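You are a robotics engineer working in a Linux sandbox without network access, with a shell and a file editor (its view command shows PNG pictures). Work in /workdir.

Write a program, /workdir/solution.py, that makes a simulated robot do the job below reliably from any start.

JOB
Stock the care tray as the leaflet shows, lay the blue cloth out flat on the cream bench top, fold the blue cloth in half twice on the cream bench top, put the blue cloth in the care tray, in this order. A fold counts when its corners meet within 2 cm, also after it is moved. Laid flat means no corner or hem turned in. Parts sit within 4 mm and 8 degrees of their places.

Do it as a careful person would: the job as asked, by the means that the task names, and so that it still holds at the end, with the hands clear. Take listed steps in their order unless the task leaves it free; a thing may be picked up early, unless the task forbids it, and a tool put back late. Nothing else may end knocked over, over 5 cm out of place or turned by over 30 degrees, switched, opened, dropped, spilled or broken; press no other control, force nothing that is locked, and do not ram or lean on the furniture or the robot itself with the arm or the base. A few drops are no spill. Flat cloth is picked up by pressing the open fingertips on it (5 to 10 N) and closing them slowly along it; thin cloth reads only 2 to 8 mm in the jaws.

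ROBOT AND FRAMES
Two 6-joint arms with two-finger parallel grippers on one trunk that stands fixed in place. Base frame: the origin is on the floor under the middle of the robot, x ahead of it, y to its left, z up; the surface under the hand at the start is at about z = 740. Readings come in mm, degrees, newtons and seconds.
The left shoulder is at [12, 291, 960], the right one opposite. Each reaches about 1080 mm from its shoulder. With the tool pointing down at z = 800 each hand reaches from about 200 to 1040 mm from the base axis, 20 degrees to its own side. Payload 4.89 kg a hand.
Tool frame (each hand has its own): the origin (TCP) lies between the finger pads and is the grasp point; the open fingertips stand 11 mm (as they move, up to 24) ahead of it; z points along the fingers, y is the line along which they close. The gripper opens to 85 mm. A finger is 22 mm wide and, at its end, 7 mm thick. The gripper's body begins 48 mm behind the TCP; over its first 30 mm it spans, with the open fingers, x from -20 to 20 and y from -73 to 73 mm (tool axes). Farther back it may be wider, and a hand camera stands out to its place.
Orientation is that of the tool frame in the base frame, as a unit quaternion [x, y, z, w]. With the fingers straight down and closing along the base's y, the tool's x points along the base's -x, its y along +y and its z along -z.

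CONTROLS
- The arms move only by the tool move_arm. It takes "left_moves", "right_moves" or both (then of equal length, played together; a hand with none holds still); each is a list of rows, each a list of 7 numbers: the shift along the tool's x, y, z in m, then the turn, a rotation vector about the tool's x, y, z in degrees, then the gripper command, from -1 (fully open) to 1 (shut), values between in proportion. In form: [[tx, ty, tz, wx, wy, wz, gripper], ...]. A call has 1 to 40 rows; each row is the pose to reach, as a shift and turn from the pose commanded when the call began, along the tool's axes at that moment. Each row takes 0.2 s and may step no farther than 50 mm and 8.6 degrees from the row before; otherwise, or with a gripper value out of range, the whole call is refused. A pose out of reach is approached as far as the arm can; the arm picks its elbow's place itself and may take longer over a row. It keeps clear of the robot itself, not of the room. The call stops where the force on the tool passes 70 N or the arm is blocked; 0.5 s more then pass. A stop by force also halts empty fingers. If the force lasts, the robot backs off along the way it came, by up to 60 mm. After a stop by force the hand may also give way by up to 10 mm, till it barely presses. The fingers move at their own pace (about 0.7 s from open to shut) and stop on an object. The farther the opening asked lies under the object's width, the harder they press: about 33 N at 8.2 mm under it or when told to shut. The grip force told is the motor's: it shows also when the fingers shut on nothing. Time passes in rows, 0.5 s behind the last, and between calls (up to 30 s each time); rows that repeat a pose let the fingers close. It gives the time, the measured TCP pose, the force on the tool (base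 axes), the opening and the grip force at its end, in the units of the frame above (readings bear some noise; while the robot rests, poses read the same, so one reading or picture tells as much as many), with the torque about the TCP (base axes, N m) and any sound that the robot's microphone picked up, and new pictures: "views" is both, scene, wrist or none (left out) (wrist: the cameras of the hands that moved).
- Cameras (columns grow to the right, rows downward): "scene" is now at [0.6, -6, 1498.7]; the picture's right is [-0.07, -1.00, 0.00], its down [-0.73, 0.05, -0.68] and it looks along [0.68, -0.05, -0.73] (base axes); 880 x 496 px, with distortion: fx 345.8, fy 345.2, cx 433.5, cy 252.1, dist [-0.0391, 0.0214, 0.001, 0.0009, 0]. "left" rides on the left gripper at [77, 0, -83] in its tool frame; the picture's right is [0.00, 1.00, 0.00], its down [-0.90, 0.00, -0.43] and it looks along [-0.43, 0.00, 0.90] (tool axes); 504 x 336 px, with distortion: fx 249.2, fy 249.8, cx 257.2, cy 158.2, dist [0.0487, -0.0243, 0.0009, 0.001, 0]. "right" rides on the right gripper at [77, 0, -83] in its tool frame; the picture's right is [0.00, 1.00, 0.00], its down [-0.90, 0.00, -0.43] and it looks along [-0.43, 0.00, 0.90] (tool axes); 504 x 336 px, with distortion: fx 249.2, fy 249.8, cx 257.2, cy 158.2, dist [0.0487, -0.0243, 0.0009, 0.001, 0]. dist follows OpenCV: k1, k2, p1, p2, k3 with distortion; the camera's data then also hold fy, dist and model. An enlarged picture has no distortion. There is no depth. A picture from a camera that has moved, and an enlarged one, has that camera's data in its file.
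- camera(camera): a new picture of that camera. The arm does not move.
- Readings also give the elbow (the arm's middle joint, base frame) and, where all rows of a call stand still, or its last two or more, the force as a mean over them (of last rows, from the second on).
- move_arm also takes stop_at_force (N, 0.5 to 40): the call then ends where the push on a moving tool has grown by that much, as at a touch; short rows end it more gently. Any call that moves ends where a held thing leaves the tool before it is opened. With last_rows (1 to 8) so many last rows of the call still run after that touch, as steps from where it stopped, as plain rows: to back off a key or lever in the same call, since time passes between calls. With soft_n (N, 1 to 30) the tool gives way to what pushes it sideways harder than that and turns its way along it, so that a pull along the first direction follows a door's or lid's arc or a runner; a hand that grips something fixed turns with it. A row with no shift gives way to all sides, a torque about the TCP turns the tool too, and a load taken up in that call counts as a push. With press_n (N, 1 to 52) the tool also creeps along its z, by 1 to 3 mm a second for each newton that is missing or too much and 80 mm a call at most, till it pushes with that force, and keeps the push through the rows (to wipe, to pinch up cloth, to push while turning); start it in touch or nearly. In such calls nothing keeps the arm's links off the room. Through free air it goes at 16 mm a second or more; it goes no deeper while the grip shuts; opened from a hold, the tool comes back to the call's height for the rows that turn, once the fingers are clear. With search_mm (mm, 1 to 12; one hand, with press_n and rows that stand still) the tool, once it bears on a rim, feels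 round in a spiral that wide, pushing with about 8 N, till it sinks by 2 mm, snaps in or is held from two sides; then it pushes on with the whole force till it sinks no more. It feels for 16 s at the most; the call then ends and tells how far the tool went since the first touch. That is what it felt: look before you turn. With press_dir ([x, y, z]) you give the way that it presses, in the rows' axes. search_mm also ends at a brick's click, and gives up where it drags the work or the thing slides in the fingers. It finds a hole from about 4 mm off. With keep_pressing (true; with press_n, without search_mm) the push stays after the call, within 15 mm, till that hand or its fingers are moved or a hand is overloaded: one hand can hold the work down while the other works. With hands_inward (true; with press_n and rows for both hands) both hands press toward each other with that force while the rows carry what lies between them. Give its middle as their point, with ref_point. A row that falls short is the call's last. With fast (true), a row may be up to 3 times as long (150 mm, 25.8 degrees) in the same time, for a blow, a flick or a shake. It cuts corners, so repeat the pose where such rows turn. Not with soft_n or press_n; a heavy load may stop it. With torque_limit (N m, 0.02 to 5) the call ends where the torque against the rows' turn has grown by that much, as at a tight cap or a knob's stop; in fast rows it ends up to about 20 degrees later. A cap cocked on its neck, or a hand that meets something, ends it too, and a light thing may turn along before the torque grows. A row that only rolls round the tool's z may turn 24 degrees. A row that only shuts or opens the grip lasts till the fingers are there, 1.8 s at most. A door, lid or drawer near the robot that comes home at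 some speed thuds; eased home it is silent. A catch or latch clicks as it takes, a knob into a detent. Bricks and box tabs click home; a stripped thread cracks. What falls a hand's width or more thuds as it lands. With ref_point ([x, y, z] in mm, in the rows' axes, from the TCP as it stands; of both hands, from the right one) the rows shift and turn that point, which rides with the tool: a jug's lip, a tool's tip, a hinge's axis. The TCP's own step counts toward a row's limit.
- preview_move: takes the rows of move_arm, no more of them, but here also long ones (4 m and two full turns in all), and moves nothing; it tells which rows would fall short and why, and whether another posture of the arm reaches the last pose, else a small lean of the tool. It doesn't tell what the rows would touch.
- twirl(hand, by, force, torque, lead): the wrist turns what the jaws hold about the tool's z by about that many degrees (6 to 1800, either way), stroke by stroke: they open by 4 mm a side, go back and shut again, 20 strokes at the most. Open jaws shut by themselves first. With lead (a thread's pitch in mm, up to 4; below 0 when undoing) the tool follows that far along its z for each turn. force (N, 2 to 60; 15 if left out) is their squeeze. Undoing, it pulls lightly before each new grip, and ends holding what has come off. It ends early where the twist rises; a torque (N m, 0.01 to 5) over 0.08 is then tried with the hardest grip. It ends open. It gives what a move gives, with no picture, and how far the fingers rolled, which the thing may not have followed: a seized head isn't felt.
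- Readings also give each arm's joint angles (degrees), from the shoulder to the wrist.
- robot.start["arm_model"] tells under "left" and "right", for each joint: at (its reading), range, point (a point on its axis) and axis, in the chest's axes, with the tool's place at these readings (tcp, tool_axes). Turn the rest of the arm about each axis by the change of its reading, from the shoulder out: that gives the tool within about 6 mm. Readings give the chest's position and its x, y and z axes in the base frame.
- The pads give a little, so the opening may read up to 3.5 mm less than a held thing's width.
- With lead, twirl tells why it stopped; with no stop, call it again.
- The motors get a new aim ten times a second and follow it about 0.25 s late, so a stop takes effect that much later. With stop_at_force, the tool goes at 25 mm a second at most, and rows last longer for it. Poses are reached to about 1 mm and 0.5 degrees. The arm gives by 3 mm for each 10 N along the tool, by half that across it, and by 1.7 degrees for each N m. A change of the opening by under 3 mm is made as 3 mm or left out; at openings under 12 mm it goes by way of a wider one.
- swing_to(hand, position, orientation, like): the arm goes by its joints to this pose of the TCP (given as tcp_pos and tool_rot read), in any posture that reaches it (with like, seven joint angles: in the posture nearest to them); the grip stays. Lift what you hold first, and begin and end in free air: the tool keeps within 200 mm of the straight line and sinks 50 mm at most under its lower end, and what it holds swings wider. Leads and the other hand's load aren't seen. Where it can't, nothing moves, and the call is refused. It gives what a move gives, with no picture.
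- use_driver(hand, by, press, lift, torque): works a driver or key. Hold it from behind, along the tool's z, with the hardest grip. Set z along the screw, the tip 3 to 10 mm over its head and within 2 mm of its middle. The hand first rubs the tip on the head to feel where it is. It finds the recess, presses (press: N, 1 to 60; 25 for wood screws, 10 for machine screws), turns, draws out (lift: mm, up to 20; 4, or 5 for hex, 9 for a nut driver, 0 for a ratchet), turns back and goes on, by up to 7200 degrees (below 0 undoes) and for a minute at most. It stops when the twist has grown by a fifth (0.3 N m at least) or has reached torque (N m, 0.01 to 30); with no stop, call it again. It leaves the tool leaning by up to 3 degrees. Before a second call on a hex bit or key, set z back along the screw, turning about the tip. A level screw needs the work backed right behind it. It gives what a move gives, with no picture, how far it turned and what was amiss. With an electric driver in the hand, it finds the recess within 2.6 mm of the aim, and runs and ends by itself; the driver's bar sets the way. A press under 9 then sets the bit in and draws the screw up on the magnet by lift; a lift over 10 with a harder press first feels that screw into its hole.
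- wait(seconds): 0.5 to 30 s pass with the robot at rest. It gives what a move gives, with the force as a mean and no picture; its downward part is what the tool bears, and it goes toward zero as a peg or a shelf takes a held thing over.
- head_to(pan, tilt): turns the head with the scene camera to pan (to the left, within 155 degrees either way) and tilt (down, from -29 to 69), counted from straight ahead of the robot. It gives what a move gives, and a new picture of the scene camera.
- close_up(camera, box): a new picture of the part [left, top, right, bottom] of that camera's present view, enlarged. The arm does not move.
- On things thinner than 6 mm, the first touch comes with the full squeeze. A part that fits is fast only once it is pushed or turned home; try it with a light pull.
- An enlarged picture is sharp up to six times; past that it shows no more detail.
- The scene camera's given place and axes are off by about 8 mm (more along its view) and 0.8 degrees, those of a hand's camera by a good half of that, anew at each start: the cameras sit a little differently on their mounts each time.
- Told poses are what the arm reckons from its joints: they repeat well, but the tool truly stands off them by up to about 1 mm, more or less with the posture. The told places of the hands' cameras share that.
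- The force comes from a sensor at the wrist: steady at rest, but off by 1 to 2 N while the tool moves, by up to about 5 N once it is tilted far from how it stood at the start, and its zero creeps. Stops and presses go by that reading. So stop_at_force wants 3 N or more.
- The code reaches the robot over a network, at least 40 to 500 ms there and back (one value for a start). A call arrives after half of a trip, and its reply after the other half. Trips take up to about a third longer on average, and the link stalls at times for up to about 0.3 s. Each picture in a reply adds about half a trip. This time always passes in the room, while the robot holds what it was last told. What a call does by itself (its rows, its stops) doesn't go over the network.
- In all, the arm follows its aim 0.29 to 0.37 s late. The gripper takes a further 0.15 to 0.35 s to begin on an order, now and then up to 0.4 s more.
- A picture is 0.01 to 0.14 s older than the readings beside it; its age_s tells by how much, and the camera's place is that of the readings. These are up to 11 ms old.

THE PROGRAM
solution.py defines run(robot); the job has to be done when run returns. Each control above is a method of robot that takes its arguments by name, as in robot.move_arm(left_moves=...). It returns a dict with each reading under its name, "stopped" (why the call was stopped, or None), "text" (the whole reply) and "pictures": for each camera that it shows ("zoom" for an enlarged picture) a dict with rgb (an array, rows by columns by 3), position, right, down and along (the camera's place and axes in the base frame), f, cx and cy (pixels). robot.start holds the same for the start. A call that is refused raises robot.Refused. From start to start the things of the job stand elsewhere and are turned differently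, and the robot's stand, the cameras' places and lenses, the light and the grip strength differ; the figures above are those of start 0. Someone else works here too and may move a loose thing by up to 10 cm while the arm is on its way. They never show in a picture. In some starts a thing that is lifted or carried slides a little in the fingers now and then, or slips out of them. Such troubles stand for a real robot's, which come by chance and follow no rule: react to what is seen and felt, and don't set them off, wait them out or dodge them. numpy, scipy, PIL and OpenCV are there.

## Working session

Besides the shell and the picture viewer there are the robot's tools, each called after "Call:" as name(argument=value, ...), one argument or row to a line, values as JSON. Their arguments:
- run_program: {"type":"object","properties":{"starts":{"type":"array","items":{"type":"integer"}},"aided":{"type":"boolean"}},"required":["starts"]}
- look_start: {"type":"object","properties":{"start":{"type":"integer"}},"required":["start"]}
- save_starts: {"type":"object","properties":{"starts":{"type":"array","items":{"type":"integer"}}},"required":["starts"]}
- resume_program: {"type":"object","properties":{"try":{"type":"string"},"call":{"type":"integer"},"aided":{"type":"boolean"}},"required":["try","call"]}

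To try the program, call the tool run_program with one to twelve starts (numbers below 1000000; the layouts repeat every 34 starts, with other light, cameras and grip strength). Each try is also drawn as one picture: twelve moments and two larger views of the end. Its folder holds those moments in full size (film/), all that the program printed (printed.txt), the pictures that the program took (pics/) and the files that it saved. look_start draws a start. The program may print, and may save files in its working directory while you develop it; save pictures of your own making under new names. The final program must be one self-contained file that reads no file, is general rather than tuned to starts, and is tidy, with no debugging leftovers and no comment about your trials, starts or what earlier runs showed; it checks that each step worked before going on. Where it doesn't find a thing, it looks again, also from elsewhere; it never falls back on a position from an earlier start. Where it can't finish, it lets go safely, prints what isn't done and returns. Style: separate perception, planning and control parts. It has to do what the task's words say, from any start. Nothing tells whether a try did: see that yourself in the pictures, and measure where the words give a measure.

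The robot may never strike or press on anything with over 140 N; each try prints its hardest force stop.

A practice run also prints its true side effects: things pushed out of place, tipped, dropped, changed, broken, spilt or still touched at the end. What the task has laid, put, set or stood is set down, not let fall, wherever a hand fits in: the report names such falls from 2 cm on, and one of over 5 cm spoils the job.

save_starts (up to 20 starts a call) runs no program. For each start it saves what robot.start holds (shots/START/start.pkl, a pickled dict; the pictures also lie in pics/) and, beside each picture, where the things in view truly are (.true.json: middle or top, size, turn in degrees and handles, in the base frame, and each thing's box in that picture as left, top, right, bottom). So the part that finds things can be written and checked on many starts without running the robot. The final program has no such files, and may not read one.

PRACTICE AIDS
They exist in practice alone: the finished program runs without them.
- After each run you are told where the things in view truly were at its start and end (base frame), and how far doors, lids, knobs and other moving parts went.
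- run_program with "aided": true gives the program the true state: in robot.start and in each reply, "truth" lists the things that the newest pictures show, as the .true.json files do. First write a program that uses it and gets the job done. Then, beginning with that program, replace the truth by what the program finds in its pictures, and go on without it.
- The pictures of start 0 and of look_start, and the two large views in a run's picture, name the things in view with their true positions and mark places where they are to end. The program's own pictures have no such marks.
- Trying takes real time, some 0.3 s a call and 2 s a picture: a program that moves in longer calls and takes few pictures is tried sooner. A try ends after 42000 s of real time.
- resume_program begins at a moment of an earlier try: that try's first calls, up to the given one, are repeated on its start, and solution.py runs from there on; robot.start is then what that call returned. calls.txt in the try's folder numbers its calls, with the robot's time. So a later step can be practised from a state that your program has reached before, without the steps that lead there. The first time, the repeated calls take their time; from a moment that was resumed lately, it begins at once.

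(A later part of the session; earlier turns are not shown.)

```bash
cd /workdir && cat src/c_view.py src/f_cloth.py src/g_arms.py
```

```text
# ======================================================================================
# Perception
# ======================================================================================

class View:
    """A picture with its camera. mount corrects the told camera: turn, then shift, in its own axes."""

    def __init__(self, picture, camera, mount):
        self.camera = camera
        self.rgb = np.asarray(picture["rgb"], np.float32)
        self.told = Pose(np.array(picture["position"], float),
                         np.column_stack([picture["right"], picture["down"], picture["along"]]))
        self.focal = np.array([picture["f"], picture.get("fy", picture["f"])], float)
        self.middle = np.array([picture["cx"], picture["cy"]], float)
        self.dist = np.array(picture["dist"], float) if picture.get("dist") is not None else np.zeros(5)
        self.size = np.array(self.rgb.shape[1::-1])
        self.unhidden = np.ones(self.rgb.shape[:2], np.float32)
        self.remount(mount)

    def hide(self, spheres):
        """Marks the parts of the picture that show the robot, given as spheres."""
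        for *centre, radius in spheres:
            depth = (centre - self.eye) @ self.axes[:, 2]
            if depth > max(3 * radius, 0.5 * norm(centre - self.eye)):
                size = (radius + 3) * self.focal[0] / depth
                cv2.circle(self.unhidden, tuple(int(value) for value in self.project(centre)), int(size), 0, -1)
        return self

    def remount(self, mount):
        self.eye = self.told.p + self.told.R @ mount[3:]
        self.axes = self.told.R @ rotation(mount[:3])

    def project(self, points):
        local = (np.asarray(points, float) - self.eye) @ self.axes
        depth = np.maximum(local[..., 2], 1.0)
        x, y = local[..., 0] / depth, local[..., 1] / depth
        if self.dist.any():
            k1, k2, p1, p2, k3 = self.dist
            r = np.minimum(x * x + y * y, 3.0)
            gain = 1 + r * (k1 + r * (k2 + r * k3))
            x, y = (x * gain + 2 * p1 * x * y + p2 * (r + 2 * x * x),
                    y * gain + p1 * (r + 2 * y * y) + 2 * p2 * x * y)
        return np.stack([x, y], -1) * self.focal + self.middle

    def rays(self, pixels):
        flat = (np.asarray(pixels, float).reshape(-1, 2) - self.middle) / self.focal
        if self.dist.any():
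            flat = cv2.undistortPoints(flat[:, None], np.eye(3), self.dist)[:, 0]
        return np.column_stack([flat, np.ones(len(flat))]) @ self.axes.T

    def onto(self, pixels, z):
        """Where the rays through the pixels meet the level plane at z."""
        rays = self.rays(pixels)
        return self.eye + rays * ((z - self.eye[2]) / rays[:, 2])[:, None]

    def _read(self, layer, points, outside):
        pixels = self.project(points).astype(np.float32)
        sheet = pixels.reshape(-1, pixels.shape[-2], 2) if pixels.ndim > 1 else pixels.reshape(1, 1, 2)
        seen = cv2.remap(layer, sheet, None, cv2.INTER_LINEAR, borderValue=(outside,) * 3)
        return seen.reshape(pixels.shape[:-1] + layer.shape[2:])

    def colours(self, points):
        """Colours seen at an array of points, NaN outside the picture."""
        return self._read(self.rgb, points, np.nan)

    def shows(self, points):
        return self._read(self.unhidden, points, 0.0) > 0.5


class Plan:
    """A level grid for redrawing pictures as seen from above: rows run along x, columns along y."""

    def __init__(self, low, high, z, step):
        self.low, self.z, self.step = np.array(low[:2], float), z, step
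        x, y = np.arange(low[0], high[0], step), np.arange(low[1], high[1], step)
        self.points = np.stack(np.broadcast_arrays(x[:, None], y[None, :], float(z)), -1)

    @classmethod
    def around(cls, centre, half, z, step):
        return cls(np.array(centre[:2]) - half, np.array(centre[:2]) + half, z, step)

    def place(self, cells):
        cells = np.asarray(cells, float)
        return np.concatenate([self.low + cells * self.step, np.full(cells.shape[:-1] + (1,), self.z)], -1)

    def cell(self, points):
        return (np.asarray(points, float)[..., :2] - self.low) / self.step

    def read(self, layer, points, outside=0.0):
        cells = np.moveaxis(self.cell(points), -1, 0)
        return ndimage.map_coordinates(np.asarray(layer, np.float32), cells, order=1, cval=outside)


def tones(rgb):
    return np.log(rgb + 8.0)


def find_edges(view, points, outward, reach, brighter_outside=False):
    """The clearest change of colour within reach of each point, along its outward direction.

    Returns the pixels and the heights of the steps found there; 0 where nothing is seen."""
    pace = min(0.25, reach / 12)
    shifts = np.arange(-reach - 1.0, reach + 1.0 + pace / 2, pace)
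    profile = tones(view.colours(points[:, None] + shifts[:, None] * outward[:, None]))
    slope = ndimage.gaussian_filter1d(profile, 0.45 / pace, axis=1, order=1, mode="nearest") / pace
    steps = slope.mean(2) if brighter_outside else np.sqrt((slope ** 2).mean(2))
    steps = np.nan_to_num(steps)
    rows = np.arange(len(points))
    best = np.argmax(steps * np.exp(-0.5 * (shifts / reach) ** 2), 1).clip(1, len(shifts) - 2)
    before, peak, after = steps[rows, best - 1], steps[rows, best], steps[rows, best + 1]
    between = np.clip(0.5 * (after - before) / np.maximum(2 * peak - before - after, 1e-6), -1, 1)
    found = points + (shifts[best] + between * pace)[:, None] * outward
    return view.project(found), np.where(np.isnan(profile).any((1, 2)), 0.0, peak)


def robust_step(design, offsets, weights, trust, moved, tolerances):
    """The change of parameters that explains most of the offsets; trust holds moved plus the change near zero."""
    change = np.zeros(len(trust))
    for tolerance in tolerances:
        scale = np.sqrt(weights) / (1 + ((offsets - design @ change) / tolerance) ** 2)
        change = np.linalg.lstsq(np.vstack([design * scale[:, None], np.diag(trust)]),
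                                 np.r_[offsets * scale, -moved * trust], rcond=None)[0]
    return change


def blueness(view, reference, points):
    """About 1 where the view shows the cloth's colour at the points, about 0 elsewhere, NaN out of sight."""
    shade = shades(view.colours(points), reference)
    return np.minimum((shade[..., 2] - shade[..., 1]) / 0.76, shade[..., 2] / 0.3)


def largest_part(mask):
    labels, count = ndimage.label(mask)
    return labels == 1 + np.argmax(np.bincount(labels.ravel())[1:]) if count else mask


def spot_cloth(view, reference, bench):
    """Points of the bench top that the cloth covers in a view from afar."""
    corners = [bench.point(u, v) for u in (-20, BENCH_DEPTH) for v in (-BENCH_WIDTH / 2, BENCH_WIDTH / 2)]
    plan = Plan(np.min(corners, 0), np.max(corners, 0), BENCH_Z + 10, 5.0)
    blue = (np.nan_to_num(blueness(view, reference, plan.points)) > 0.55) & (bench.inset(plan.points) > 0)
    points = plan.points[largest_part(ndimage.binary_opening(blue))]
    return points if len(points) > 150 else None


# A place to pinch, with the bearing from there into the cloth.
Pinch = namedtuple("Pinch", "point inward")
# A point of the outline: its index there, its angle, and how much it is like a corner that lies flat (0 to 1).
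Tip = namedtuple("Tip", "point inward index angle squareness")


class Outline:
    """The cloth as seen from above: points 1 mm apart, running anticlockwise."""

    def __init__(self, plan, blue):
        mask = ndimage.binary_fill_holes(largest_part(ndimage.binary_opening(np.nan_to_num(blue) > 0.5)))
        self.area = float(mask.sum()) * plan.step ** 2
        self.whole = self.area > 4000 and not (ndimage.binary_dilation(mask, iterations=5) & np.isnan(blue)).any()
        if self.area > 500:
            self.centre = plan.points[mask].mean(0)
            border = max(cv2.findContours(mask.astype(np.uint8), cv2.RETR_EXTERNAL, cv2.CHAIN_APPROX_NONE)[0], key=len)
            points = plan.place(ndimage.gaussian_filter1d(border[:, 0, ::-1].astype(float), 1.0, axis=0, mode="wrap"))
            if np.cross(points - self.centre, np.roll(points, -1, 0) - self.centre)[:, 2].sum() < 0:
                points = points[::-1]
            runs = np.cumsum(np.linalg.norm(points - np.roll(points, 1, 0), axis=1))
            self.points = np.column_stack([np.interp(np.arange(runs[-1]), runs, each, period=runs[-1]) for each in points.T])
            self.tips = self._tips()

    def run(self, first, count):
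        return self.points[(first + np.arange(min(count, 0), max(count, 0))) % len(self.points)]

    def _tips(self):
        ahead, behind = (np.roll(self.points, shift, 0) - self.points for shift in (-25, 25))
        angles = np.degrees(np.arctan2(np.cross(ahead, behind)[:, 2], (ahead * behind).sum(1))) % 360
        tips = []
        for index in np.flatnonzero((angles == ndimage.minimum_filter1d(angles, 41, mode="wrap")) & (angles < 148)):
            point = self.points[index]
            legs = [self.run(index + 8 * way, 70 * way) for way in (1, -1)]
            lines = [fit_line(leg) for leg in legs]
            ways = [way * np.sign(way @ (middle - point)) for middle, way in lines]
            angle = (bearing(ways[1]) - bearing(ways[0])) % 360
            bent = max(abs(np.cross(np.vstack([leg, point]) - middle, way)[:, 2]).max()
                       for leg, (middle, way) in zip(legs, lines))
            squareness = math.exp(-0.5 * ((angle - 90) / 12) ** 2 - 0.5 * (bent / 5) ** 2)
            tips.append(Tip(point, bearing(ahead[index]) + angles[index] / 2, int(index), float(angles[index]), squareness))
        return tips

    def edge(self, index):
        """Any point of the outline, as a tip."""
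        points = self.run(index - 15, 31)
        return Tip(points[15], bearing(points[-1] - points[0]) + 90, index % len(self.points), 180.0, 0.0)

    def bulge(self, first, last):
        """How far the outline strays from the straight line, on its way from one tip to another."""
        points = self.run(first.index, (last.index - first.index) % len(self.points))
        return float(abs(np.cross(points - first.point, unit(last.point - first.point))[:, 2]).max())

    def quadrangle(self):
        """The corners of the four lines that fit the outline, anticlockwise, and the outline's distances from them."""
        box = cv2.boxPoints(cv2.minAreaRect(self.points[:, :2].astype(np.float32)))
        corners = sorted((at(corner, self.centre[2]) for corner in box), key=lambda corner: bearing(corner - self.centre))
        for _ in range(3):
            sides = np.array([side_distance(self.points, corners[i], corners[(i + 1) % 4]) for i in range(4)])
            lines = []
            for i in range(4):
                own = self.points[sides.argmin(0) == i]
                lines.append(fit_line(own, 3.0) if len(own) > 10 else (corners[i], unit(corners[(i + 1) % 4] - corners[i])))
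            corners = [meeting(lines[i - 1], lines[i]) for i in range(4)]
        return np.array(corners), np.min([side_distance(self.points, corners[i - 1], corners[i]) for i in range(4)], 0)

    def nearest(self, point):
        return self.points[np.argmin(np.linalg.norm(self.points - point, axis=1))]

    def corners(self):
        """The four outermost points toward the quadrangle's corners, anticlockwise, on the bench top."""
        return np.array([at(self.points[np.argmax(self.points @ unit(corner - self.centre))], BENCH_Z)
                         for corner in self.quadrangle()[0]])

    def bluntness(self, corner):
        """How much is missing of the tip at a corner: the gap to where the hems beside it meet."""
        index = int(np.argmin(np.linalg.norm(self.points - corner, axis=1)))
        tip = meeting(*(fit_line(self.run(index + 24 * way, 40 * way)) for way in (1, -1)))
        return float(np.min(np.linalg.norm(self.points - tip, axis=1))) * np.sign((tip - corner) @ (corner - self.centre))

    def is_open(self):
        """Whether it shows four corners, so that smoothing can do the rest."""
        corners = self.corners()
        return (self.area > 0.82 * CLOTH_SIDE ** 2 and min(side_lengths(corners)) > 0.85 * CLOTH_SIDE
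                and max(map(self.bluntness, corners)) < 11)

    def is_flat(self, leeway=0.0):
        """Whether it is the whole square, with no corner or hem turned in."""
        corners = self.corners()
        return (self.area > (CLOTH_SIDE - 1.5 - leeway) ** 2 and min(side_lengths(corners)) > CLOTH_SIDE - 5 - 2 * leeway
                and abs(apart(*corners[::2]) - apart(*corners[1::2])) < 12 + 4 * leeway and max(map(self.bluntness, corners)) < 8)

    def agrees(self, views, references):
        """Whether the views show the cloth just inside this outline and none just outside it."""
        points = self.points[::5]
        outward = np.cross(np.roll(points, -2, 0) - np.roll(points, 2, 0), UP)
        outward *= 9 / np.linalg.norm(outward, axis=1, keepdims=True)
        wrong, seen = 0, 0
        for view, reference in zip(views, references):
            shown = view.shows(points - outward) & view.shows(points + outward)
            bare = likeness(shades(view.colours(points - outward), reference), "bench") > 0.1
            wrong += (shown & (bare | (blueness(view, reference, points + outward) > 0.7))).sum()
            seen += shown.sum()
        note("agrees", wrong, seen)
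        return wrong <= 0.3 * seen


def side_lengths(corners):
    return [apart(first, last) for first, last in zip(corners, np.roll(corners, -1, 0))]


def fit_line(points, tolerance=None):
    """A point of the best line and its direction; with a tolerance, points farther off count less."""
    weights = np.ones(len(points))
    for _ in range(4 if tolerance else 1):
        middle = weights @ points / weights.sum()
        way = np.linalg.svd((points - middle) * np.sqrt(weights)[:, None], full_matrices=False)[2][0]
        weights = 1 / (1 + (np.cross(points - middle, way)[:, 2] / (tolerance or 1)) ** 2) ** 2
    return middle, way


def meeting(first, second):
    return first[0] + first[1] * cross(second[0] - first[0], second[1])[2] / (cross(first[1], second[1])[2] or 1e-6)


def side_distance(points, first, last):
    share = np.clip((points - first) @ (last - first) / max(norm(last - first) ** 2, 1e-6), 0, 1)
    return np.linalg.norm(points - first - share[:, None] * (last - first), axis=1)


def see_cloth(views, references, near, bench, z=BENCH_Z + 2):
    """The cloth's outline from views that may each show a part of it; the first view that shows a place counts."""
    plan = Plan.around(near, 380, z, 1.0)
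    blue = np.full(plan.points.shape[:2], np.nan)
    for view, reference in zip(views, references):
        seen = blueness(view, reference, plan.points)
        seen[~(view.shows(plan.points))] = np.nan
        blue = np.where(np.isnan(blue), seen, blue)
    blue[bench.inset(plan.points) < -40] = 0
    return Outline(plan, blue)


# ======================================================================================
# Planning
# ======================================================================================

CAMERA_ON_TOOL = np.array([77.0, 0.0, -83.0])
FULL_OPENING = 85.0


def fingertip_lead(opening):
    """How far the fingertips stand ahead of the TCP."""
    return 24.0 - 13.0 * (opening / FULL_OPENING) ** 2.3


def hand_spheres(opening):
    """Fingers, gripper body and camera as spheres (x, y, z, radius) in the tool's frame."""
    half, tip = opening / 2, fingertip_lead(opening)
    spheres = [(0, 0, z, 39) for z in (-95, -130, -165)] + [(0, 0, -70, 24), (45, 0, -100, 17), (77, 0, -90, 25)]
    spheres += [(-36, 0, z, 17) for z in (-85, -115)]
    for side in (-1, 1):
        spheres += [(x, side * (half + 4), z, 5) for x in (-6, 6) for z in (tip - 5, tip - 15)]
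        spheres += [(0, side * (half + 10), tip - 30, 12), (0, side * (half + 14), tip - 48, 16),
                    (0, side * (38 + half * 0.38), -62, 20)]
    return np.array(spheres, float)


class Arm:
    """Reach and bulk of one arm, with its elbow up."""
    UPPER, FORE, OFFSET, WRIST, TOOL = 425.0, 392.0, 134.0, 100.0, 242.0
    ROLL = 171.0

    def __init__(self, hand, start):
        self.hand, self.side = hand, 1.0 if hand == "left" else -1.0
        self.base = np.array(start["chest position"], float) + start["arm_model"][hand]["point"][0]

    def facing(self, pose):
        """Bearing of the plane in which the arm bends."""
        reach = pose.p - self.TOOL * pose.R[:, 2] - self.base
        return bearing(reach) + self.side * math.degrees(math.asin(self.OFFSET / max(apart(reach, (0, 0)), 135.0)))

    def _wrist(self, pose):
        outward = heading(self.facing(pose))
        normal = np.array([-outward[1], outward[0], 0.0])
        link = unit(cross(pose.R[:, 2], normal))
        centre = pose.p - self.TOOL * pose.R[:, 2]
        knuckle = centre - self.WRIST * link - self.base
        return outward, -self.side * normal, link, centre, knuckle @ outward, knuckle[2]

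    def slack(self, pose):
        """Room left to the ends of the arm's range, in mm; negative out of reach."""
        _, _, link, _, out, up = self._wrist(pose)
        stretch = math.hypot(out, up)
        roll = math.degrees(math.acos(min(max(-link @ pose.R[:, 0], -1.0), 1.0)))
        return min(self.UPPER + self.FORE - stretch, stretch - 260.0, 5.0 * (self.ROLL - roll))

    def spheres(self, pose, opening):
        outward, inward, link, centre, out, up = self._wrist(pose)
        stretch = min(math.hypot(out, up), self.UPPER + self.FORE)
        rise = math.atan2(up, out) + math.acos(min(1.0, (self.UPPER ** 2 + stretch ** 2 - self.FORE ** 2)
                                                   / (2 * self.UPPER * stretch)))
        elbow = self.base + self.UPPER * (math.cos(rise) * outward + math.sin(rise) * UP)
        end = self.base + out * outward + up * UP
        knuckle = centre - self.WRIST * link
        links = ((self.base + 138 * inward, elbow + 138 * inward, 6, 62), (elbow + 150 * inward, elbow, 3, 62),
                 (elbow, end, 8, 46), (end - 15 * inward, knuckle, 4, 44), (knuckle - 15 * link, centre, 3, 44),
                 (centre - 15 * pose.R[:, 2], centre + 50 * pose.R[:, 2], 2, 44))
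        parts = [np.column_stack([first + np.outer(np.arange(count) / (count - 1), last - first), [radius] * count])
                 for first, last, count, radius in links]
        hand = hand_spheres(opening)
        hand[:, :3] = pose.p + hand[:, :3] @ pose.R.T
        return np.vstack(parts + [hand])

    def _lean_and_yaw(self, pose):
        axis = cross(-UP, pose.R[:, 2])
        lean = unit(axis) * math.degrees(math.atan2(norm(axis), -pose.R[2, 2]))
        facing = self.facing(pose)
        return lean, facing + wrap(yaw_of(rotation(-lean) @ pose.R) - facing)

    def steps_between(self, first, last, pace):
        (lean, yaw), (last_lean, last_yaw) = self._lean_and_yaw(first), self._lean_and_yaw(last)
        turn = math.hypot(norm(last_lean - lean), last_yaw - yaw)
        return max(1, math.ceil(norm(last.p - first.p) / pace), math.ceil(turn / 7.5))

    def between(self, first, last, count):
        """count poses up to the last one, rolling the way round that the wrist allows."""
        (lean, yaw), (last_lean, last_yaw) = self._lean_and_yaw(first), self._lean_and_yaw(last)
        return [Pose(first.p + t * (last.p - first.p),
                     rotation(lean + t * (last_lean - lean)) @ tool_axes(yaw + t * (last_yaw - yaw)))
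                for t in np.arange(1, count + 1) / count]

    def reaching(self, yaw, place, slack=15.0, most=36):
        """The pose with this yaw that leans outward no more than it has to; place gives the TCP for the axes."""
        upright = tool_axes(yaw)
        outward = bearing(place(upright) - self.base)
        for lean in range(0, most + 1, 3):
            axes = leaned(upright, outward, lean)
            pose = Pose(place(axes), axes)
            if self.slack(pose) >= slack:
                return pose
        return None

    def viewpoint(self, target, distance, yaw, sight=(-12.0, 0.0), most=36):
        """A pose from which the hand's camera sees the target; sight: angles from the tool's z to its x and y."""
        ray = unit([math.tan(math.radians(sight[0])), math.tan(math.radians(sight[1])), 1.0])
        return self.reaching(yaw, lambda axes: target - axes @ (ray * distance + CAMERA_ON_TOOL), most=most)

    def rest(self):
        """Out of the way, and out of the scene camera's sight of the bench."""
        return Pose(np.array([400.0, self.side * 520.0, 1060.0]), tool_axes(0))


def gap_between(spheres, others):
    distances = np.linalg.norm(spheres[:, None, :3] - others[None, :, :3], axis=2)
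    return float((distances - spheres[:, 3:] - others[:, 3]).min())


def item_spheres(item):
    kind = item.kind
    heights = np.linspace(kind.radius, kind.height - kind.radius, 4)
    return np.column_stack([item.foot + heights[:, None] * item.axis, [kind.radius * 1.25] * 4])


def item_distance(item, points):
    along = (points - item.foot) @ item.axis
    radial = np.linalg.norm(points - item.foot - along[..., None] * item.axis, axis=-1)
    distances = []
    for low, high, radius, _, _ in item.kind.bands:
        out = np.stack([radial - radius, np.maximum(low - along, along - high)], -1)
        distances.append(np.linalg.norm(np.maximum(out, 0), axis=-1) + np.minimum(out.max(-1), 0))
    return np.min(distances, 0)


class World:
    """What is known of the things on the bench. heap: spheres round the cloth while it is to be left alone."""

    def __init__(self):
        self.bench = self.tray = self.leaflet = self.heap = None
        self.items = {}
        self.stocked = []

    def empty_holes(self):
        return [kind for kind in LEAFLET_ORDER if kind not in self.stocked]

    def standing(self):
        seated = [Item(kind, self.tray.hole(kind, Tray.FLOOR), UP) for kind in self.stocked]
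        return seated + [item for kind, item in self.items.items() if kind not in self.stocked]

    def distance(self, points, but=None):
        """From the points to the nearest thing, leaving out the item of one kind."""
        distances = [thing.distance(points) for thing in (self.tray, self.leaflet) if thing]
        distances += [item_distance(item, points) for item in self.standing() if item.kind is not but]
        if self.heap is not None:
            distances.append(np.linalg.norm(points[..., None, :] - self.heap, axis=-1).min(-1) - 35)
        return np.min(distances, 0) if distances else np.full(points.shape[:-1], 1e3)

    def resting_places(self, plan, kind, in_tray=False):
        """The places of the plan where an item could be."""
        points = plan.points.reshape(-1, 3)
        points = points[self.bench.inset(points) > 0]
        heights = self.tray.support(points)
        points = (points + heights[:, None] * UP)[(heights == 0) | in_tray]
        return points[self.distance(points + UP * kind.radius, kind) > kind.radius - 8]

    def roomy_places(self, near, kind):
        """Places on the bench with room all round, the nearest first."""
        points = self.resting_places(Plan.around(near, 500, BENCH_Z, 50.0), kind)
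        points = points[(self.distance(points + UP * 20, kind) > 85) & (self.bench.inset(points) > 70)]
        return sorted(points, key=lambda point: apart(point, near))

    def clearance(self, spheres, but=None):
        """From the spheres to the nearest thing, and from all but the fingers to the bench."""
        bulky = spheres[spheres[:, 3] > 16]
        return float(min((self.distance(spheres[:, :3], but) - spheres[:, 3]).min(),
                         (bulky[:, 2] - bulky[:, 3] - BENCH_Z).min(initial=1e3)))


def plan_route(arm, world, start, goal, opening, others, load=None, pace=45.0):
    """Poses from start to goal that keep clear of things and of the other arm, as low and direct as may be.

    load: the held item, in the tool's frame."""
    def room(pose):
        spheres = arm.spheres(pose, opening)
        free = min(world.clearance(spheres, load and load.kind), gap_between(spheres, others) - 15)
        if load:
            carried = item_spheres(Item(load.kind, pose.p + pose.R @ load.foot, pose.R @ load.axis))
            free = min(free, (world.distance(carried[:, :3], load.kind) - carried[:, 3]).min() + 12)
        return free

    needed = min(20.0, room(start) - 2, room(goal) - 2)
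    low = max(start.p[2], goal.p[2])
    detours = [[]]
    for pull in (0.0, 0.12, 0.3):
        for z in (low, low + 30, low + 70, low + 130):
            detours.append([Pose(at(pose.p + pull * (arm.base - pose.p), z), pose.R) for pose in (start, goal)])
    detours.append([Pose(start.p + UP * 40, start.R), arm.rest(), Pose(goal.p + UP * 40, goal.R)])
    for detour in detours:
        stations, poses = [start] + detour + [goal], []
        for first, last in zip(stations, stations[1:]):
            if norm(last.p - first.p) > 0.01 or last is goal or not np.allclose(first.R, last.R):
                poses += arm.between(first, last, arm.steps_between(first, last, pace))
        halfway = [Pose((a.p + b.p) / 2, b.R) for a, b in zip([start] + poses, poses)]
        if all(arm.slack(pose) > 1 for pose in poses) and all(room(pose) >= needed for pose in poses + halfway):
            return poses
    return None
```

```bash
cd /workdir && cat src/i_cloth_plans.py src/j_fold_plans.py
```

```text
PINCH_OPENING = 44.0
HALF = CLOTH_SIDE / 2
UPRIGHT = (0, 8, -8, 16, -16, 24, -24, 32, -32)

# How cloth is moved. profile: its way down, as how far before the end and how high the fingertips are;
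# twists: by how much a hand's yaw may differ from the best one; pitches: those that a hand may take.
Style = namedtuple("Style", "profile opening twists pitches")
TRAIL = Style(((440, 395), (390, 350), (35, 22)), 48.0, (0, 30, -30, 60, -60, 90), UPRIGHT)
SPREAD = Style(((345, 275), (275, 215), (30, 21)), PINCH_OPENING, (0, 20, -20, 45, -45, 70, -70), UPRIGHT)


def fingertips_at(point, axes, opening=0.0):
    """The pose whose fingertips are over the point, with their lowest edge at its height."""
    lead, lean = fingertip_lead(opening), axes[2, 0]
    middle = (lead - 4) * axes[:, 2] - 4 * np.clip(lean * 10, -1, 1) * axes[:, 0]
    lowest = 11 * abs(lean) + (opening / 2 + 7) * abs(axes[2, 1]) - lead * axes[2, 2]
    return Pose(at(point - middle, point[2] + lowest), axes)


def pinch_pose(arm, world, point, yaw, opening=PINCH_OPENING, pitches=UPRIGHT):
    """Both fingertips level at the point, with the first of the pitches that the arm allows. None if none does."""
    for pitch in pitches:
        pose = fingertips_at(point, tool_axes(yaw, pitch), opening)
        if (min(arm.slack(pose), arm.slack(Pose(pose.p + UP * 50, pose.R))) > 8
                and world.clearance(arm.spheres(pose, opening)) > 4):
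            return pose
    return None


def air_pose(arm, point, axes, most=44):
    """The fingertips at the point, with these axes or leaning farther outward."""
    for lean in range(0, most + 1, 4):
        pose = fingertips_at(point, leaned(axes, bearing(point - arm.base), lean) if lean else axes)
        if arm.slack(pose) > 8:
            return pose
    return None


def lean_of(pose):
    return math.degrees(math.acos(min(1.0, -pose.R[2, 2])))


def things_margin(world, points):
    return np.minimum(world.tray.footprint_distance(points), world.distance(points + UP * 15))


def clear_way(arms, world, stations):
    """Whether the hands can go through their stations in step."""
    if any(pose is None for poses in stations.values() for pose in poses):
        return False
    for legs in zip(*(zip(poses, poses[1:]) for poses in stations.values())):
        paths = [[first] + arms[hand].between(first, last, 5) for hand, (first, last) in zip(stations, legs)]
        for poses in zip(*paths):
            spheres = [arms[hand].spheres(pose, 20.0) for hand, pose in zip(stations, poses)]
            if (min(arms[hand].slack(pose) for hand, pose in zip(stations, poses)) < 1
                    or min(world.clearance(each) for each in spheres) < 3
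                    or len(spheres) == 2 and gap_between(*spheres) < 8):
                return False
    return True


def laying(arms, world, holds, ends, toward, profile):
    """Stations that lift held cloth and lay it down, moving toward a bearing. None if there is no way.

    holds: the hands' present poses; ends: the last places of their fingertips, with their axes there."""
    stations, back, top = {}, heading(toward + 180), profile[0][1]
    starts = {hand: at(end.p + back * profile[0][0], BENCH_Z + top) for hand, end in ends.items()}
    route = np.mean([np.linspace(holds[hand].p, starts[hand], 5) for hand in ends], 0)
    crossing = world.tray.footprint_distance(route).min() < 10
    for hand, end in ends.items():
        arm, now = arms[hand], holds[hand]
        if crossing:
            rise = [air_pose(arm, at(now.p, BENCH_Z + top + 110), now.R),
                    air_pose(arm, at(now.p + 2 * starts[hand], 3 * (BENCH_Z + top + 110)) / 3, end.R)]
        else:
            rise = [air_pose(arm, at((2 * now.p + starts[hand]) / 3, max(now.p[2], BENCH_Z + 0.75 * top)), now.R)]
        down = [air_pose(arm, end.p + back * before + UP * height, end.R) for before, height in profile]
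        stations[hand] = [now] + rise + down + [fingertips_at(end.p + UP * 2, end.R)]
    return stations if clear_way(arms, world, stations) else None


def strain(arm, pose):
    return lean_of(pose) + 0.03 * abs(wrap(yaw_of(pose.R) - arm.facing(pose)))


def hand_ways(arm, world, pinch, end, style):
    """Costs, pinching poses and ends for one hand, the best first; it may face into the cloth or away from it."""
    ways = []
    for twist, turn in itertools.product(style.twists, (0, 180)):
        hold = pinch_pose(arm, world, pinch.point, pinch.inward + twist + turn, style.opening, style.pitches)
        for slip in style.twists if hold else ():
            last = pinch_pose(arm, world, end.point, end.inward + twist + turn + slip, style.opening, style.pitches)
            if last:
                cost = strain(arm, hold) + strain(arm, last) + 0.6 * (abs(twist) + abs(slip)) + 0.02 * turn
                ways.append((cost, hold, Pose(end.point, last.R)))
                break
    return sorted(ways, key=lambda way: way[0])[:4]


def plan_lay(arms, world, pinches, ends, toward, style):
    """The best way to pinch the cloth and lay it down: its cost and the hands' stations, or None."""
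    ways = itertools.product(*(hand_ways(arms[hand], world, pinches[hand], ends[hand], style) for hand in pinches))
    for chosen in sorted(ways, key=lambda chosen: sum(way[0] for way in chosen)):
        costs, holds, lasts = (dict(zip(pinches, each)) for each in zip(*chosen))
        stations = laying(arms, world, holds, lasts, toward, style.profile)
        if stations:
            return sum(costs.values()), stations
    return None


def free_margin(world, points):
    """How far the points are from the bench's edges and from all things on it."""
    return np.minimum(world.bench.inset(points), things_margin(world, points))


def stretch_for(arm, points, yaw):
    """A cost that grows where the arm has to lean to pinch at the points with this yaw."""
    reach = (points - arm.base) * (1, 1, 0)
    distance = np.linalg.norm(reach, axis=-1)
    return 0.02 * distance + 0.3 * np.maximum(distance - 870, 0) / np.maximum(abs(reach @ heading(yaw)) / distance, 0.2)


def hem_ends(site, way, span=CLOTH_SIDE - 24, shift=0.0):
    """Where the hands end when they lay the cloth on the site moving along its u (way 1) or against it (-1)."""
    return {hand: Pinch(site.point(way * (HALF - 12), side * span / 2 + shift), site.yaw + bearing((-way, -side)))
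            for hand, side in (("left", 1), ("right", -1))}


def plan_site(arms, world):
    """Where to spread the cloth: a square whose left side the left hand reaches, and its right side the right one."""
    centres = Plan.around(world.tray.centre, 560, BENCH_Z, 12.0).points.reshape(-1, 3)
    centres = centres[free_margin(world, centres) > HALF]
    border = np.array([(u, v, 0) for u in (-1, -0.5, 0, 0.5, 1) for v in (-1, -0.5, 0, 0.5, 1) if max(abs(u), abs(v)) == 1])
    run_up = np.array([(u, v, 0) for u in (-1.3, 1.3) for v in (-1, 0, 1)])
    options = []
    for yaw in world.bench.yaw + np.arange(-60, 61, 7.5):
        axes = Placed((0, 0, 0), yaw).axes * HALF
        margin = np.minimum(free_margin(world, centres[:, None] + border @ axes).min(1),
                            things_margin(world, centres[:, None] + run_up @ axes).min(1) + 15)
        cost = 1.2 * np.maximum(55 - margin, 0) + 0.05 * abs(yaw) + sum(
            stretch_for(arms[hand], centres + np.array([way, side, 0]) @ axes, yaw + bearing((way, side)))
            for hand, side in (("left", 1), ("right", -1)) for way in (1, -1))
        options += [(cost[i], Placed(centres[i], yaw)) for i in np.flatnonzero(margin > 12)]
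    for _, site in sorted(options, key=lambda option: option[0])[:120]:
        if all(plan_lay(arms, world, hem_ends(site, way), hem_ends(site, way), site.yaw + 90 - 90 * way,
                        SPREAD._replace(twists=(0,))) for way in (1, -1)):
            return site
    return None


def trail_lines(arms, world, site):
    """Ends and bearings for trailing the cloth so that one hand gets at its tip and the other at its sides."""
    ends = Plan.around(site.centre, 300, BENCH_Z, 20.0).points.reshape(-1, 3)
    shape = np.array([(0, 0, 0), (-270, -90, 0), (-270, 90, 0), (-400, 0, 0), (-140, -50, 0), (-140, 50, 0)])
    options = []
    for toward in site.yaw + np.r_[-150:-29:15, 30:151:15]:
        points = ends[:, None] + shape @ Placed((0, 0, 0), toward).axes
        margin = free_margin(world, points).min(1)
        hand = "right" if wrap(toward - site.yaw) < 0 else "left"
        cost = (1.2 * np.maximum(55 - margin, 0) + stretch_for(arms[hand], ends, toward)
                + stretch_for(arms[OTHER[hand]], points[:, 1], toward + 70)
                + stretch_for(arms[OTHER[hand]], points[:, 2], toward - 70) + 0.1 * abs(abs(wrap(toward - site.yaw)) - 90)
                + 0.03 * np.linalg.norm(points[:, 4:].mean(1) - site.centre, axis=1))
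        best = np.argmin(np.where(margin > 10, cost, 1e6))
        if margin[best] > 10:
            options.append((cost[best], ends[best], toward))
    return [option[1:] for option in sorted(options, key=lambda option: option[0])]


def bite(tip, depth=17.0):
    return Pinch(at(tip.point, BENCH_Z) + heading(tip.inward) * depth, tip.inward)


def plan_trail(arms, world, lines, pinch):
    """Stations for one hand that pinches the cloth and trails it out, or None."""
    for end, toward in lines[:6]:
        plans = [plan_lay(arms, world, {hand: pinch}, {hand: Pinch(end, toward + 180)}, toward, TRAIL) for hand in HANDS]
        if any(plans):
            return min(filter(None, plans), key=lambda plan: plan[0])[1]
    return None


def plan_trail_on(arms, world, lines, hand, now):
    """Stations for a hand that holds the cloth already, or None."""
    for (end, toward), twist in itertools.product(lines, (0, 45, -45, 90, -90, 180)):
        last = pinch_pose(arms[hand], world, end, yaw_of(now.R) + twist)
        stations = last and laying(arms, world, {hand: now}, {hand: Pose(end, last.R)}, toward, TRAIL.profile)
        if stations:
            return stations
    return None


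def plan_spread(arms, world, site, outline, tips):
    """Stations for both hands that take the cloth by two tips and lay it on the site, the same face up. Or None."""
    plans = []
    for left, right in (tips, tips[::-1]):
        across = left.point - right.point
        way = 1 if cross(across, outline.centre - right.point)[2] > 0 else -1
        pinches = {"left": bite(left), "right": bite(right)}
        ends = hem_ends(site, way, min(apart(pinches["left"].point, pinches["right"].point) - 6, CLOTH_SIDE))
        turn = abs(wrap(bearing(across) - site.yaw - 90))
        plan = turn < 125 and plan_lay(arms, world, pinches, ends, site.yaw + 90 - 90 * way, SPREAD)
        if plan:
            plans.append((plan[0] + 0.1 * turn, plan[1]))
    return min(plans, key=lambda plan: plan[0])[1] if plans else None


# A place where the cloth was let go, and the belief that it is a corner.
Mark = namedtuple("Mark", "point belief")


def corner_beliefs(outline, marks):
    """For each tip, how likely it is a corner of the cloth, and whether the cloth was last held there."""
    beliefs = [max(np.interp(tip.angle, (70, 100, 112, 125, 148), (0.85, 0.7, 0.4, 0.15, 0.03)), tip.squareness)
               for tip in outline.tips]
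    stale = [False] * len(beliefs)
    for mark in marks:
        distances = [apart(tip.point, mark.point) for tip in outline.tips]
        held, farthest = np.argmin(distances), np.argmax(distances)
        if distances[held] < 50:
            beliefs[held], stale[held] = max(mark.belief, outline.tips[held].squareness), True
        if len(marks) == 1:
            beliefs[farthest] = max(beliefs[farthest], 0.9)
            beliefs[held] = 0.95 if distances[farthest] > 340 else min(beliefs[held], 0.3)
    return beliefs, stale


def choose_tips(outline, marks, missed, restart, rng):
    """What to take the cloth by next, the best first: two tips or one, each with the belief that it is a corner.

    missed: places where a pinch got nothing; restart: whether to let it hang from one tip in any case."""
    tips, (beliefs, stale) = list(outline.tips), corner_beliefs(outline, marks)
    heaped = outline.area < 0.3 * CLOTH_SIDE ** 2
    choices = [(0.1 * belief + 0.0002 * apart(tip.point, outline.centre) - 0.05 * stale[i], (i,))
               for i, (tip, belief) in enumerate(zip(tips, beliefs))]
    for i, j in () if heaped or restart else itertools.combinations(range(len(tips)), 2):
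        span = apart(tips[i].point, tips[j].point)
        bulge = min(outline.bulge(tips[i], tips[j]), outline.bulge(tips[j], tips[i]))
        low, high = sorted((beliefs[i], beliefs[j]))
        hem = np.interp(span, (200, 270, 300, 320), (0.3, 1, 1, 0)) * np.interp(bulge, (12, 40), (1, 0.5))
        hem *= 0.7 + 0.3 * min(tips[i].squareness, tips[j].squareness)
        rough = np.interp(span, (170, 250, 340, 370), (0, 1, 1, 0)) * np.interp(bulge, (15, 60), (1, 0.8))
        choices.append((high * (low * hem + 0.25 * (1 - low) * rough) * (0.3 if stale[i] and stale[j] else 1), (i, j)))
    if len(marks) == 1 and any(stale):
        head = stale.index(True)
        tail = max(tips, key=lambda tip: apart(tip.point, tips[head].point))
        # Hems near the tail of a trailed cloth lie beyond its side corners, which a pinch would crease.
        for tip in (outline.edge(tail.index + way * 80) for way in (1, -1)) if beliefs[head] > 0.9 else ():
            choices.append((np.interp(apart(tip.point, tips[head].point), (280, 330), (0.26, 0.36)), (head, len(tips))))
            tips, beliefs = tips + [tip], beliefs + [0.02]
    ranked = sorted(choices, key=lambda choice: -choice[0] * rng.uniform(0.93, 1.07) * 0.3 ** sum(
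        apart(tips[i].point, place) < 30 for i in choice[1] for place in missed))
    return [[(tips[i], beliefs[i]) for i in chosen] for merit, chosen in ranked if merit > 0]


def square_on(first, last):
    """The two other corners of the flat cloth that lies to the left of the hem from first to last."""
    hem = Placed((first + last) / 2, bearing(last - first))
    return hem.point(HALF, CLOTH_SIDE), hem.point(-HALF, CLOTH_SIDE)


def sliding_ways(arm, world, first, last):
    """Costs and poses for shut fingertips that slide from one point to another."""
    ways, far = [], max((first, last), key=lambda point: apart(point, arm.base))
    for turn in (0, 30, -30, 60, -60):
        pose = pinch_pose(arm, world, far, bearing(far - arm.base) + turn, 0.0)
        if pose:
            ways.append((strain(arm, pose) + 0.05 * apart(far, arm.base), [fingertips_at(end, pose.R) for end in (first, last)]))
    return sorted(ways, key=lambda way: way[0])[:2]


def plan_smoothing(arms, world, corners, side, pull):
    """Stations for two fingertips that draw the corners of one side out to a square, and on by pull. Or None."""
    pair = [corners[side], corners[(side + 1) % 4]]
    goals = square_on(corners[(side + 2) % 4], corners[(side + 3) % 4])
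    outward = bearing(goals[1] - goals[0]) - 90
    lines = []
    for corner, goal, way in zip(pair, goals, (-1, 1)):
        spot = corner - heading(outward + 45 * way) * 25
        end = spot + goal - corner + heading(outward) * pull + heading(outward + 90 * way)
        if free_margin(world, end + corner - spot) < 4:
            return None
        lines.append((spot, end))
    options = []
    for order in (lines, lines[::-1]):
        for left, right in itertools.product(*(sliding_ways(arms[hand], world, *line) for hand, line in zip(HANDS, order))):
            options.append((left[0] + right[0], {"left": left[1], "right": right[1]}))
    return next((stations for _, stations in sorted(options, key=lambda option: option[0])
                 if clear_way(arms, world, stations)), None)


def smoothing_order(corners, first, done):
    """The sides in the order in which to draw them. first: a place near the best one; done: bearings drawn so far."""
    def cost(side):
        a, b, c, d = np.roll(corners, -side, 0)
        slack = CLOTH_SIDE - min(apart(a, d), apart(b, c), apart(a, b))
        repeats = sum(abs(wrap(bearing(b - a) - each)) < 40 for each in done)
        return 12 * repeats - slack - 15 * (first is not None and apart((a + b) / 2, first) < 80)

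    return sorted(range(4), key=cost)


# How two hands carry a hanging cloth as one: at what height of the fingertips, and its way down as in Style;
# how wide they open for the pinch and how hard they press for it.
Drape = namedtuple("Drape", "height profile opening force")
FIRST_FOLD = Drape(165.0, ((200, 150), (150, 110), (30, 25), (0, 5)), 40.0, 14)
SECOND_FOLD = Drape(165.0, ((200, 150), (150, 110), (30, 27), (0, 9)), 46.0, 14)
STOW = Drape(215.0, ((150, 160), (140, 125), (25, 27), (0, 9)), 44.0, 20)
PAIR_PITCHES = (0, 8, -8, 14, -14, 20, -20, 26, -26, 32, -32, 38, -38)

# Both hands at their pinches, each by hand: the places of the fingertips, and the poses.
Hold = namedtuple("Hold", "cost points poses")
# stations: the hands' poses from the pinch on; place: the frame where the pinched line ends, its u the way they go.
Draping = namedtuple("Draping", "cost stations place")


def pair_holds(arms, world, pinches, opening):
    """The ways in which the two hands can pinch at the two places side by side, the easiest first."""
    holds = []
    for order in (pinches, pinches[::-1]):
        options, points = [], {hand: pinch.point for hand, pinch in zip(HANDS, order)}
        for hand, pinch in zip(HANDS, order):
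            poses = [pinch_pose(arms[hand], world, pinch.point, pinch.inward + turn, opening, (pitch,))
                     for turn in (0, 180) for pitch in PAIR_PITCHES]
            options.append([(strain(arms[hand], pose) + 0.02 * lean_of(pose) ** 2, pose, arms[hand].spheres(pose, opening))
                            for pose in poses if pose])
        kinds = {}
        for left, right in sorted(itertools.product(*options), key=lambda pair: pair[0][0] + pair[1][0]):
            alike = kinds.setdefault((round(yaw_of(left[1].R)), round(yaw_of(right[1].R))), [])
            if len(alike) < 4 and gap_between(left[2], right[2]) > 12:
                alike.append(Hold(left[0] + right[0], points, {"left": left[1], "right": right[1]}))
        holds += itertools.chain(*kinds.values())
    return sorted(holds, key=lambda hold: hold.cost)


def drape_frames(first, last, style):
    """From over the frame of the pinch across, and down along the last frame's u."""
    start, turn = at(last.point(-style.profile[0][0], 0), BENCH_Z), wrap(last.yaw - first.yaw)
    shares = np.linspace(0, 1, 2 + int(abs(turn) // 15))
    return ([Placed(first.centre + share * (start - first.centre) + UP * style.height, first.yaw + share * turn)
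             for share in shares] + [Placed(last.point(-before, 0, height), last.yaw) for before, height in style.profile])


def carried_along(arm, point, axes, first, frames, most=24):
    """The poses of a hand that rides on a frame from the first on, and its greatest added lean. None if out of reach."""
    poses, added = [], 0.0
    for frame in frames[::-1]:
        turn = frame.axes.T @ first.axes
        pose = air_pose(arm, frame.centre + turn @ (point - first.centre), turn @ axes, most)
        if pose is None:
            return None
        poses.insert(0, pose)
        added = max(added, math.degrees(math.acos(min(1.0, pose.R[:, 2] @ turn @ axes[:, 2]))))
    return poses, added


def plan_drape(arms, world, holds, line, place, style, tries=6):
    """The best way to take the cloth by one of the holds along a line and lay it down at the place, or None."""
    options = []
    for hold, flip in itertools.product(holds, (0, 180)):
        first = Placed(line.centre, line.yaw + flip)
        turn = abs(wrap(place.yaw - first.yaw))
        if turn < 125:
            frames, rides = drape_frames(first, place, style), {}
            for hand in HANDS:
                rides[hand] = all(rides.values()) and carried_along(arms[hand], hold.points[hand], hold.poses[hand].R, first, frames)
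            if all(rides.values()):
                options.append(Draping(hold.cost + 0.1 * turn + 1.5 * sum(ride[1] for ride in rides.values()),
                                       {hand: [hold.poses[hand]] + rides[hand][0] for hand in HANDS}, place))
    options.sort(key=lambda option: option.cost)
    return next((option for option in options[:tries] if clear_way(arms, world, option.stations)), None)


def line_pinches(line, length, insets=(15.0, 15.0)):
    """Places near the ends of a line that runs along its frame's v."""
    return [Pinch(line.point(0, side * (length / 2 - inset)), line.yaw - side * 90) for side, inset in zip((1, -1), insets)]


def askew(arms, frame):
    """By how much the frame's v is off lying squarely before both arms."""
    handy = bearing(sum(unit(at(frame.centre - arm.base)) for arm in arms.values()))
    return abs(wrap(2 * (frame.yaw - handy))) / 2


def fold_places(arms, world, near, length, skew):
    """Frames for the spine of a fold of this length, with room for the cloth behind it, the best first.

    skew: by how much the spine should lie askew before the arms."""
    centres = Plan.around(near, 330, BENCH_Z, 15.0).points.reshape(-1, 3)
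    centres = centres[free_margin(world, centres) > 30]
    shape = np.array([(u, v * length / 2, 0) for u in (18, -55, 18 - HALF, -190) for v in (-1, -0.5, 0, 0.5, 1)])
    options = []
    for yaw in range(0, 360, 15):
        points = centres[:, None] + shape @ Placed((0, 0, 0), yaw).axes
        margin = np.minimum(free_margin(world, points[:, :15]).min(1), things_margin(world, points[:, 15:]).min(1) + 10)
        reach = np.max([np.linalg.norm((points[:, 7] - arm.base)[:, :2], axis=1) for arm in arms.values()], 0)
        cost = (0.5 * np.maximum(60 - margin, 0) + 0.15 * np.maximum(reach - 700, 0)
                + 0.02 * np.linalg.norm(points[:, 7] - near, axis=1) + 1e6 * (margin < 15))
        for _ in range(4):
            best = np.argmin(cost)
            if cost[best] < 1e6:
                frame = Placed(centres[best], yaw)
                options.append((cost[best] + 0.3 * abs(askew(arms, frame) - skew), frame))
                cost = cost + 1e6 * (np.linalg.norm(centres - centres[best], axis=1) < 40)
    return sorted(options, key=lambda option: option[0])


def plan_fold(arms, world, line, pinches, places, style, cost_after):
    """The best way to fold the cloth along the line, or None. cost_after rates a place for the next step."""
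    holds, plans = pair_holds(arms, world, pinches, style.opening), []
    for cost, place in places if holds else ():
        plan = plan_drape(arms, world, holds[:12], line, place, style)
        if plan:
            plans.append(plan._replace(cost=plan.cost + cost + cost_after(place)))
            if sum(each.cost < UNWORKABLE for each in plans) == 4:
                break
    return min(plans, key=lambda plan: plan.cost, default=None)


UNWORKABLE = 1000.0


def midlines(corners):
    """The frames and lengths of the two lines that halve a quadrangle."""
    middles = (corners + np.roll(corners, -1, 0)) / 2
    return [(Placed((first + last) / 2, bearing(first - last) - 90), apart(first, last)) for first, last in zip(middles, middles[2:])]


def plan_first_fold(arms, world, corners):
    def cost_after(place):
        holds = pair_holds(arms, world, line_pinches(Placed(place.point(18 - HALF / 2, 0), place.yaw + 90), HALF - 6), SECOND_FOLD.opening + 10)
        return holds[0].cost if holds else UNWORKABLE

    places = fold_places(arms, world, corners.mean(0), CLOTH_SIDE, 60)
    plans = [plan_fold(arms, world, line, line_pinches(line, length), places, FIRST_FOLD, cost_after)
             for line, length in midlines(corners)]
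    return min(filter(None, plans), key=lambda plan: plan.cost, default=None)


def plan_second_fold(arms, world, line, length):
    """The line's v points from the open side to the first fold's spine."""
    def cost_after(place):
        plan = plan_stowing(arms, world, Placed(place.point(16, 0), place.yaw), length - 4)
        return plan.cost if plan else UNWORKABLE

    return plan_fold(arms, world, line, line_pinches(line, length, (14, 18)), fold_places(arms, world, line.centre, length, 0),
                     SECOND_FOLD, cost_after)


def plan_stowing(arms, world, spine, length):
    """The best way to take the folded cloth by its spine and lay it into the compartment, or None."""
    line, middle, plans = Placed(spine.point(-15, 0), spine.yaw), world.tray.compartment(), []
    holds = pair_holds(arms, world, line_pinches(line, length, (20, 20)), STOW.opening)
    for aside in (0, 12, -12):
        for turn in (-90, 90, 180, 0):
            place = Placed(middle, world.tray.yaw + turn)
            plans.append(plan_drape(arms, world, holds, line, Placed(place.point(HALF / 2 - 18, aside), place.yaw), STOW, 12))
        if any(plans):
            return min(filter(None, plans), key=lambda plan: plan.cost)
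    return None
```

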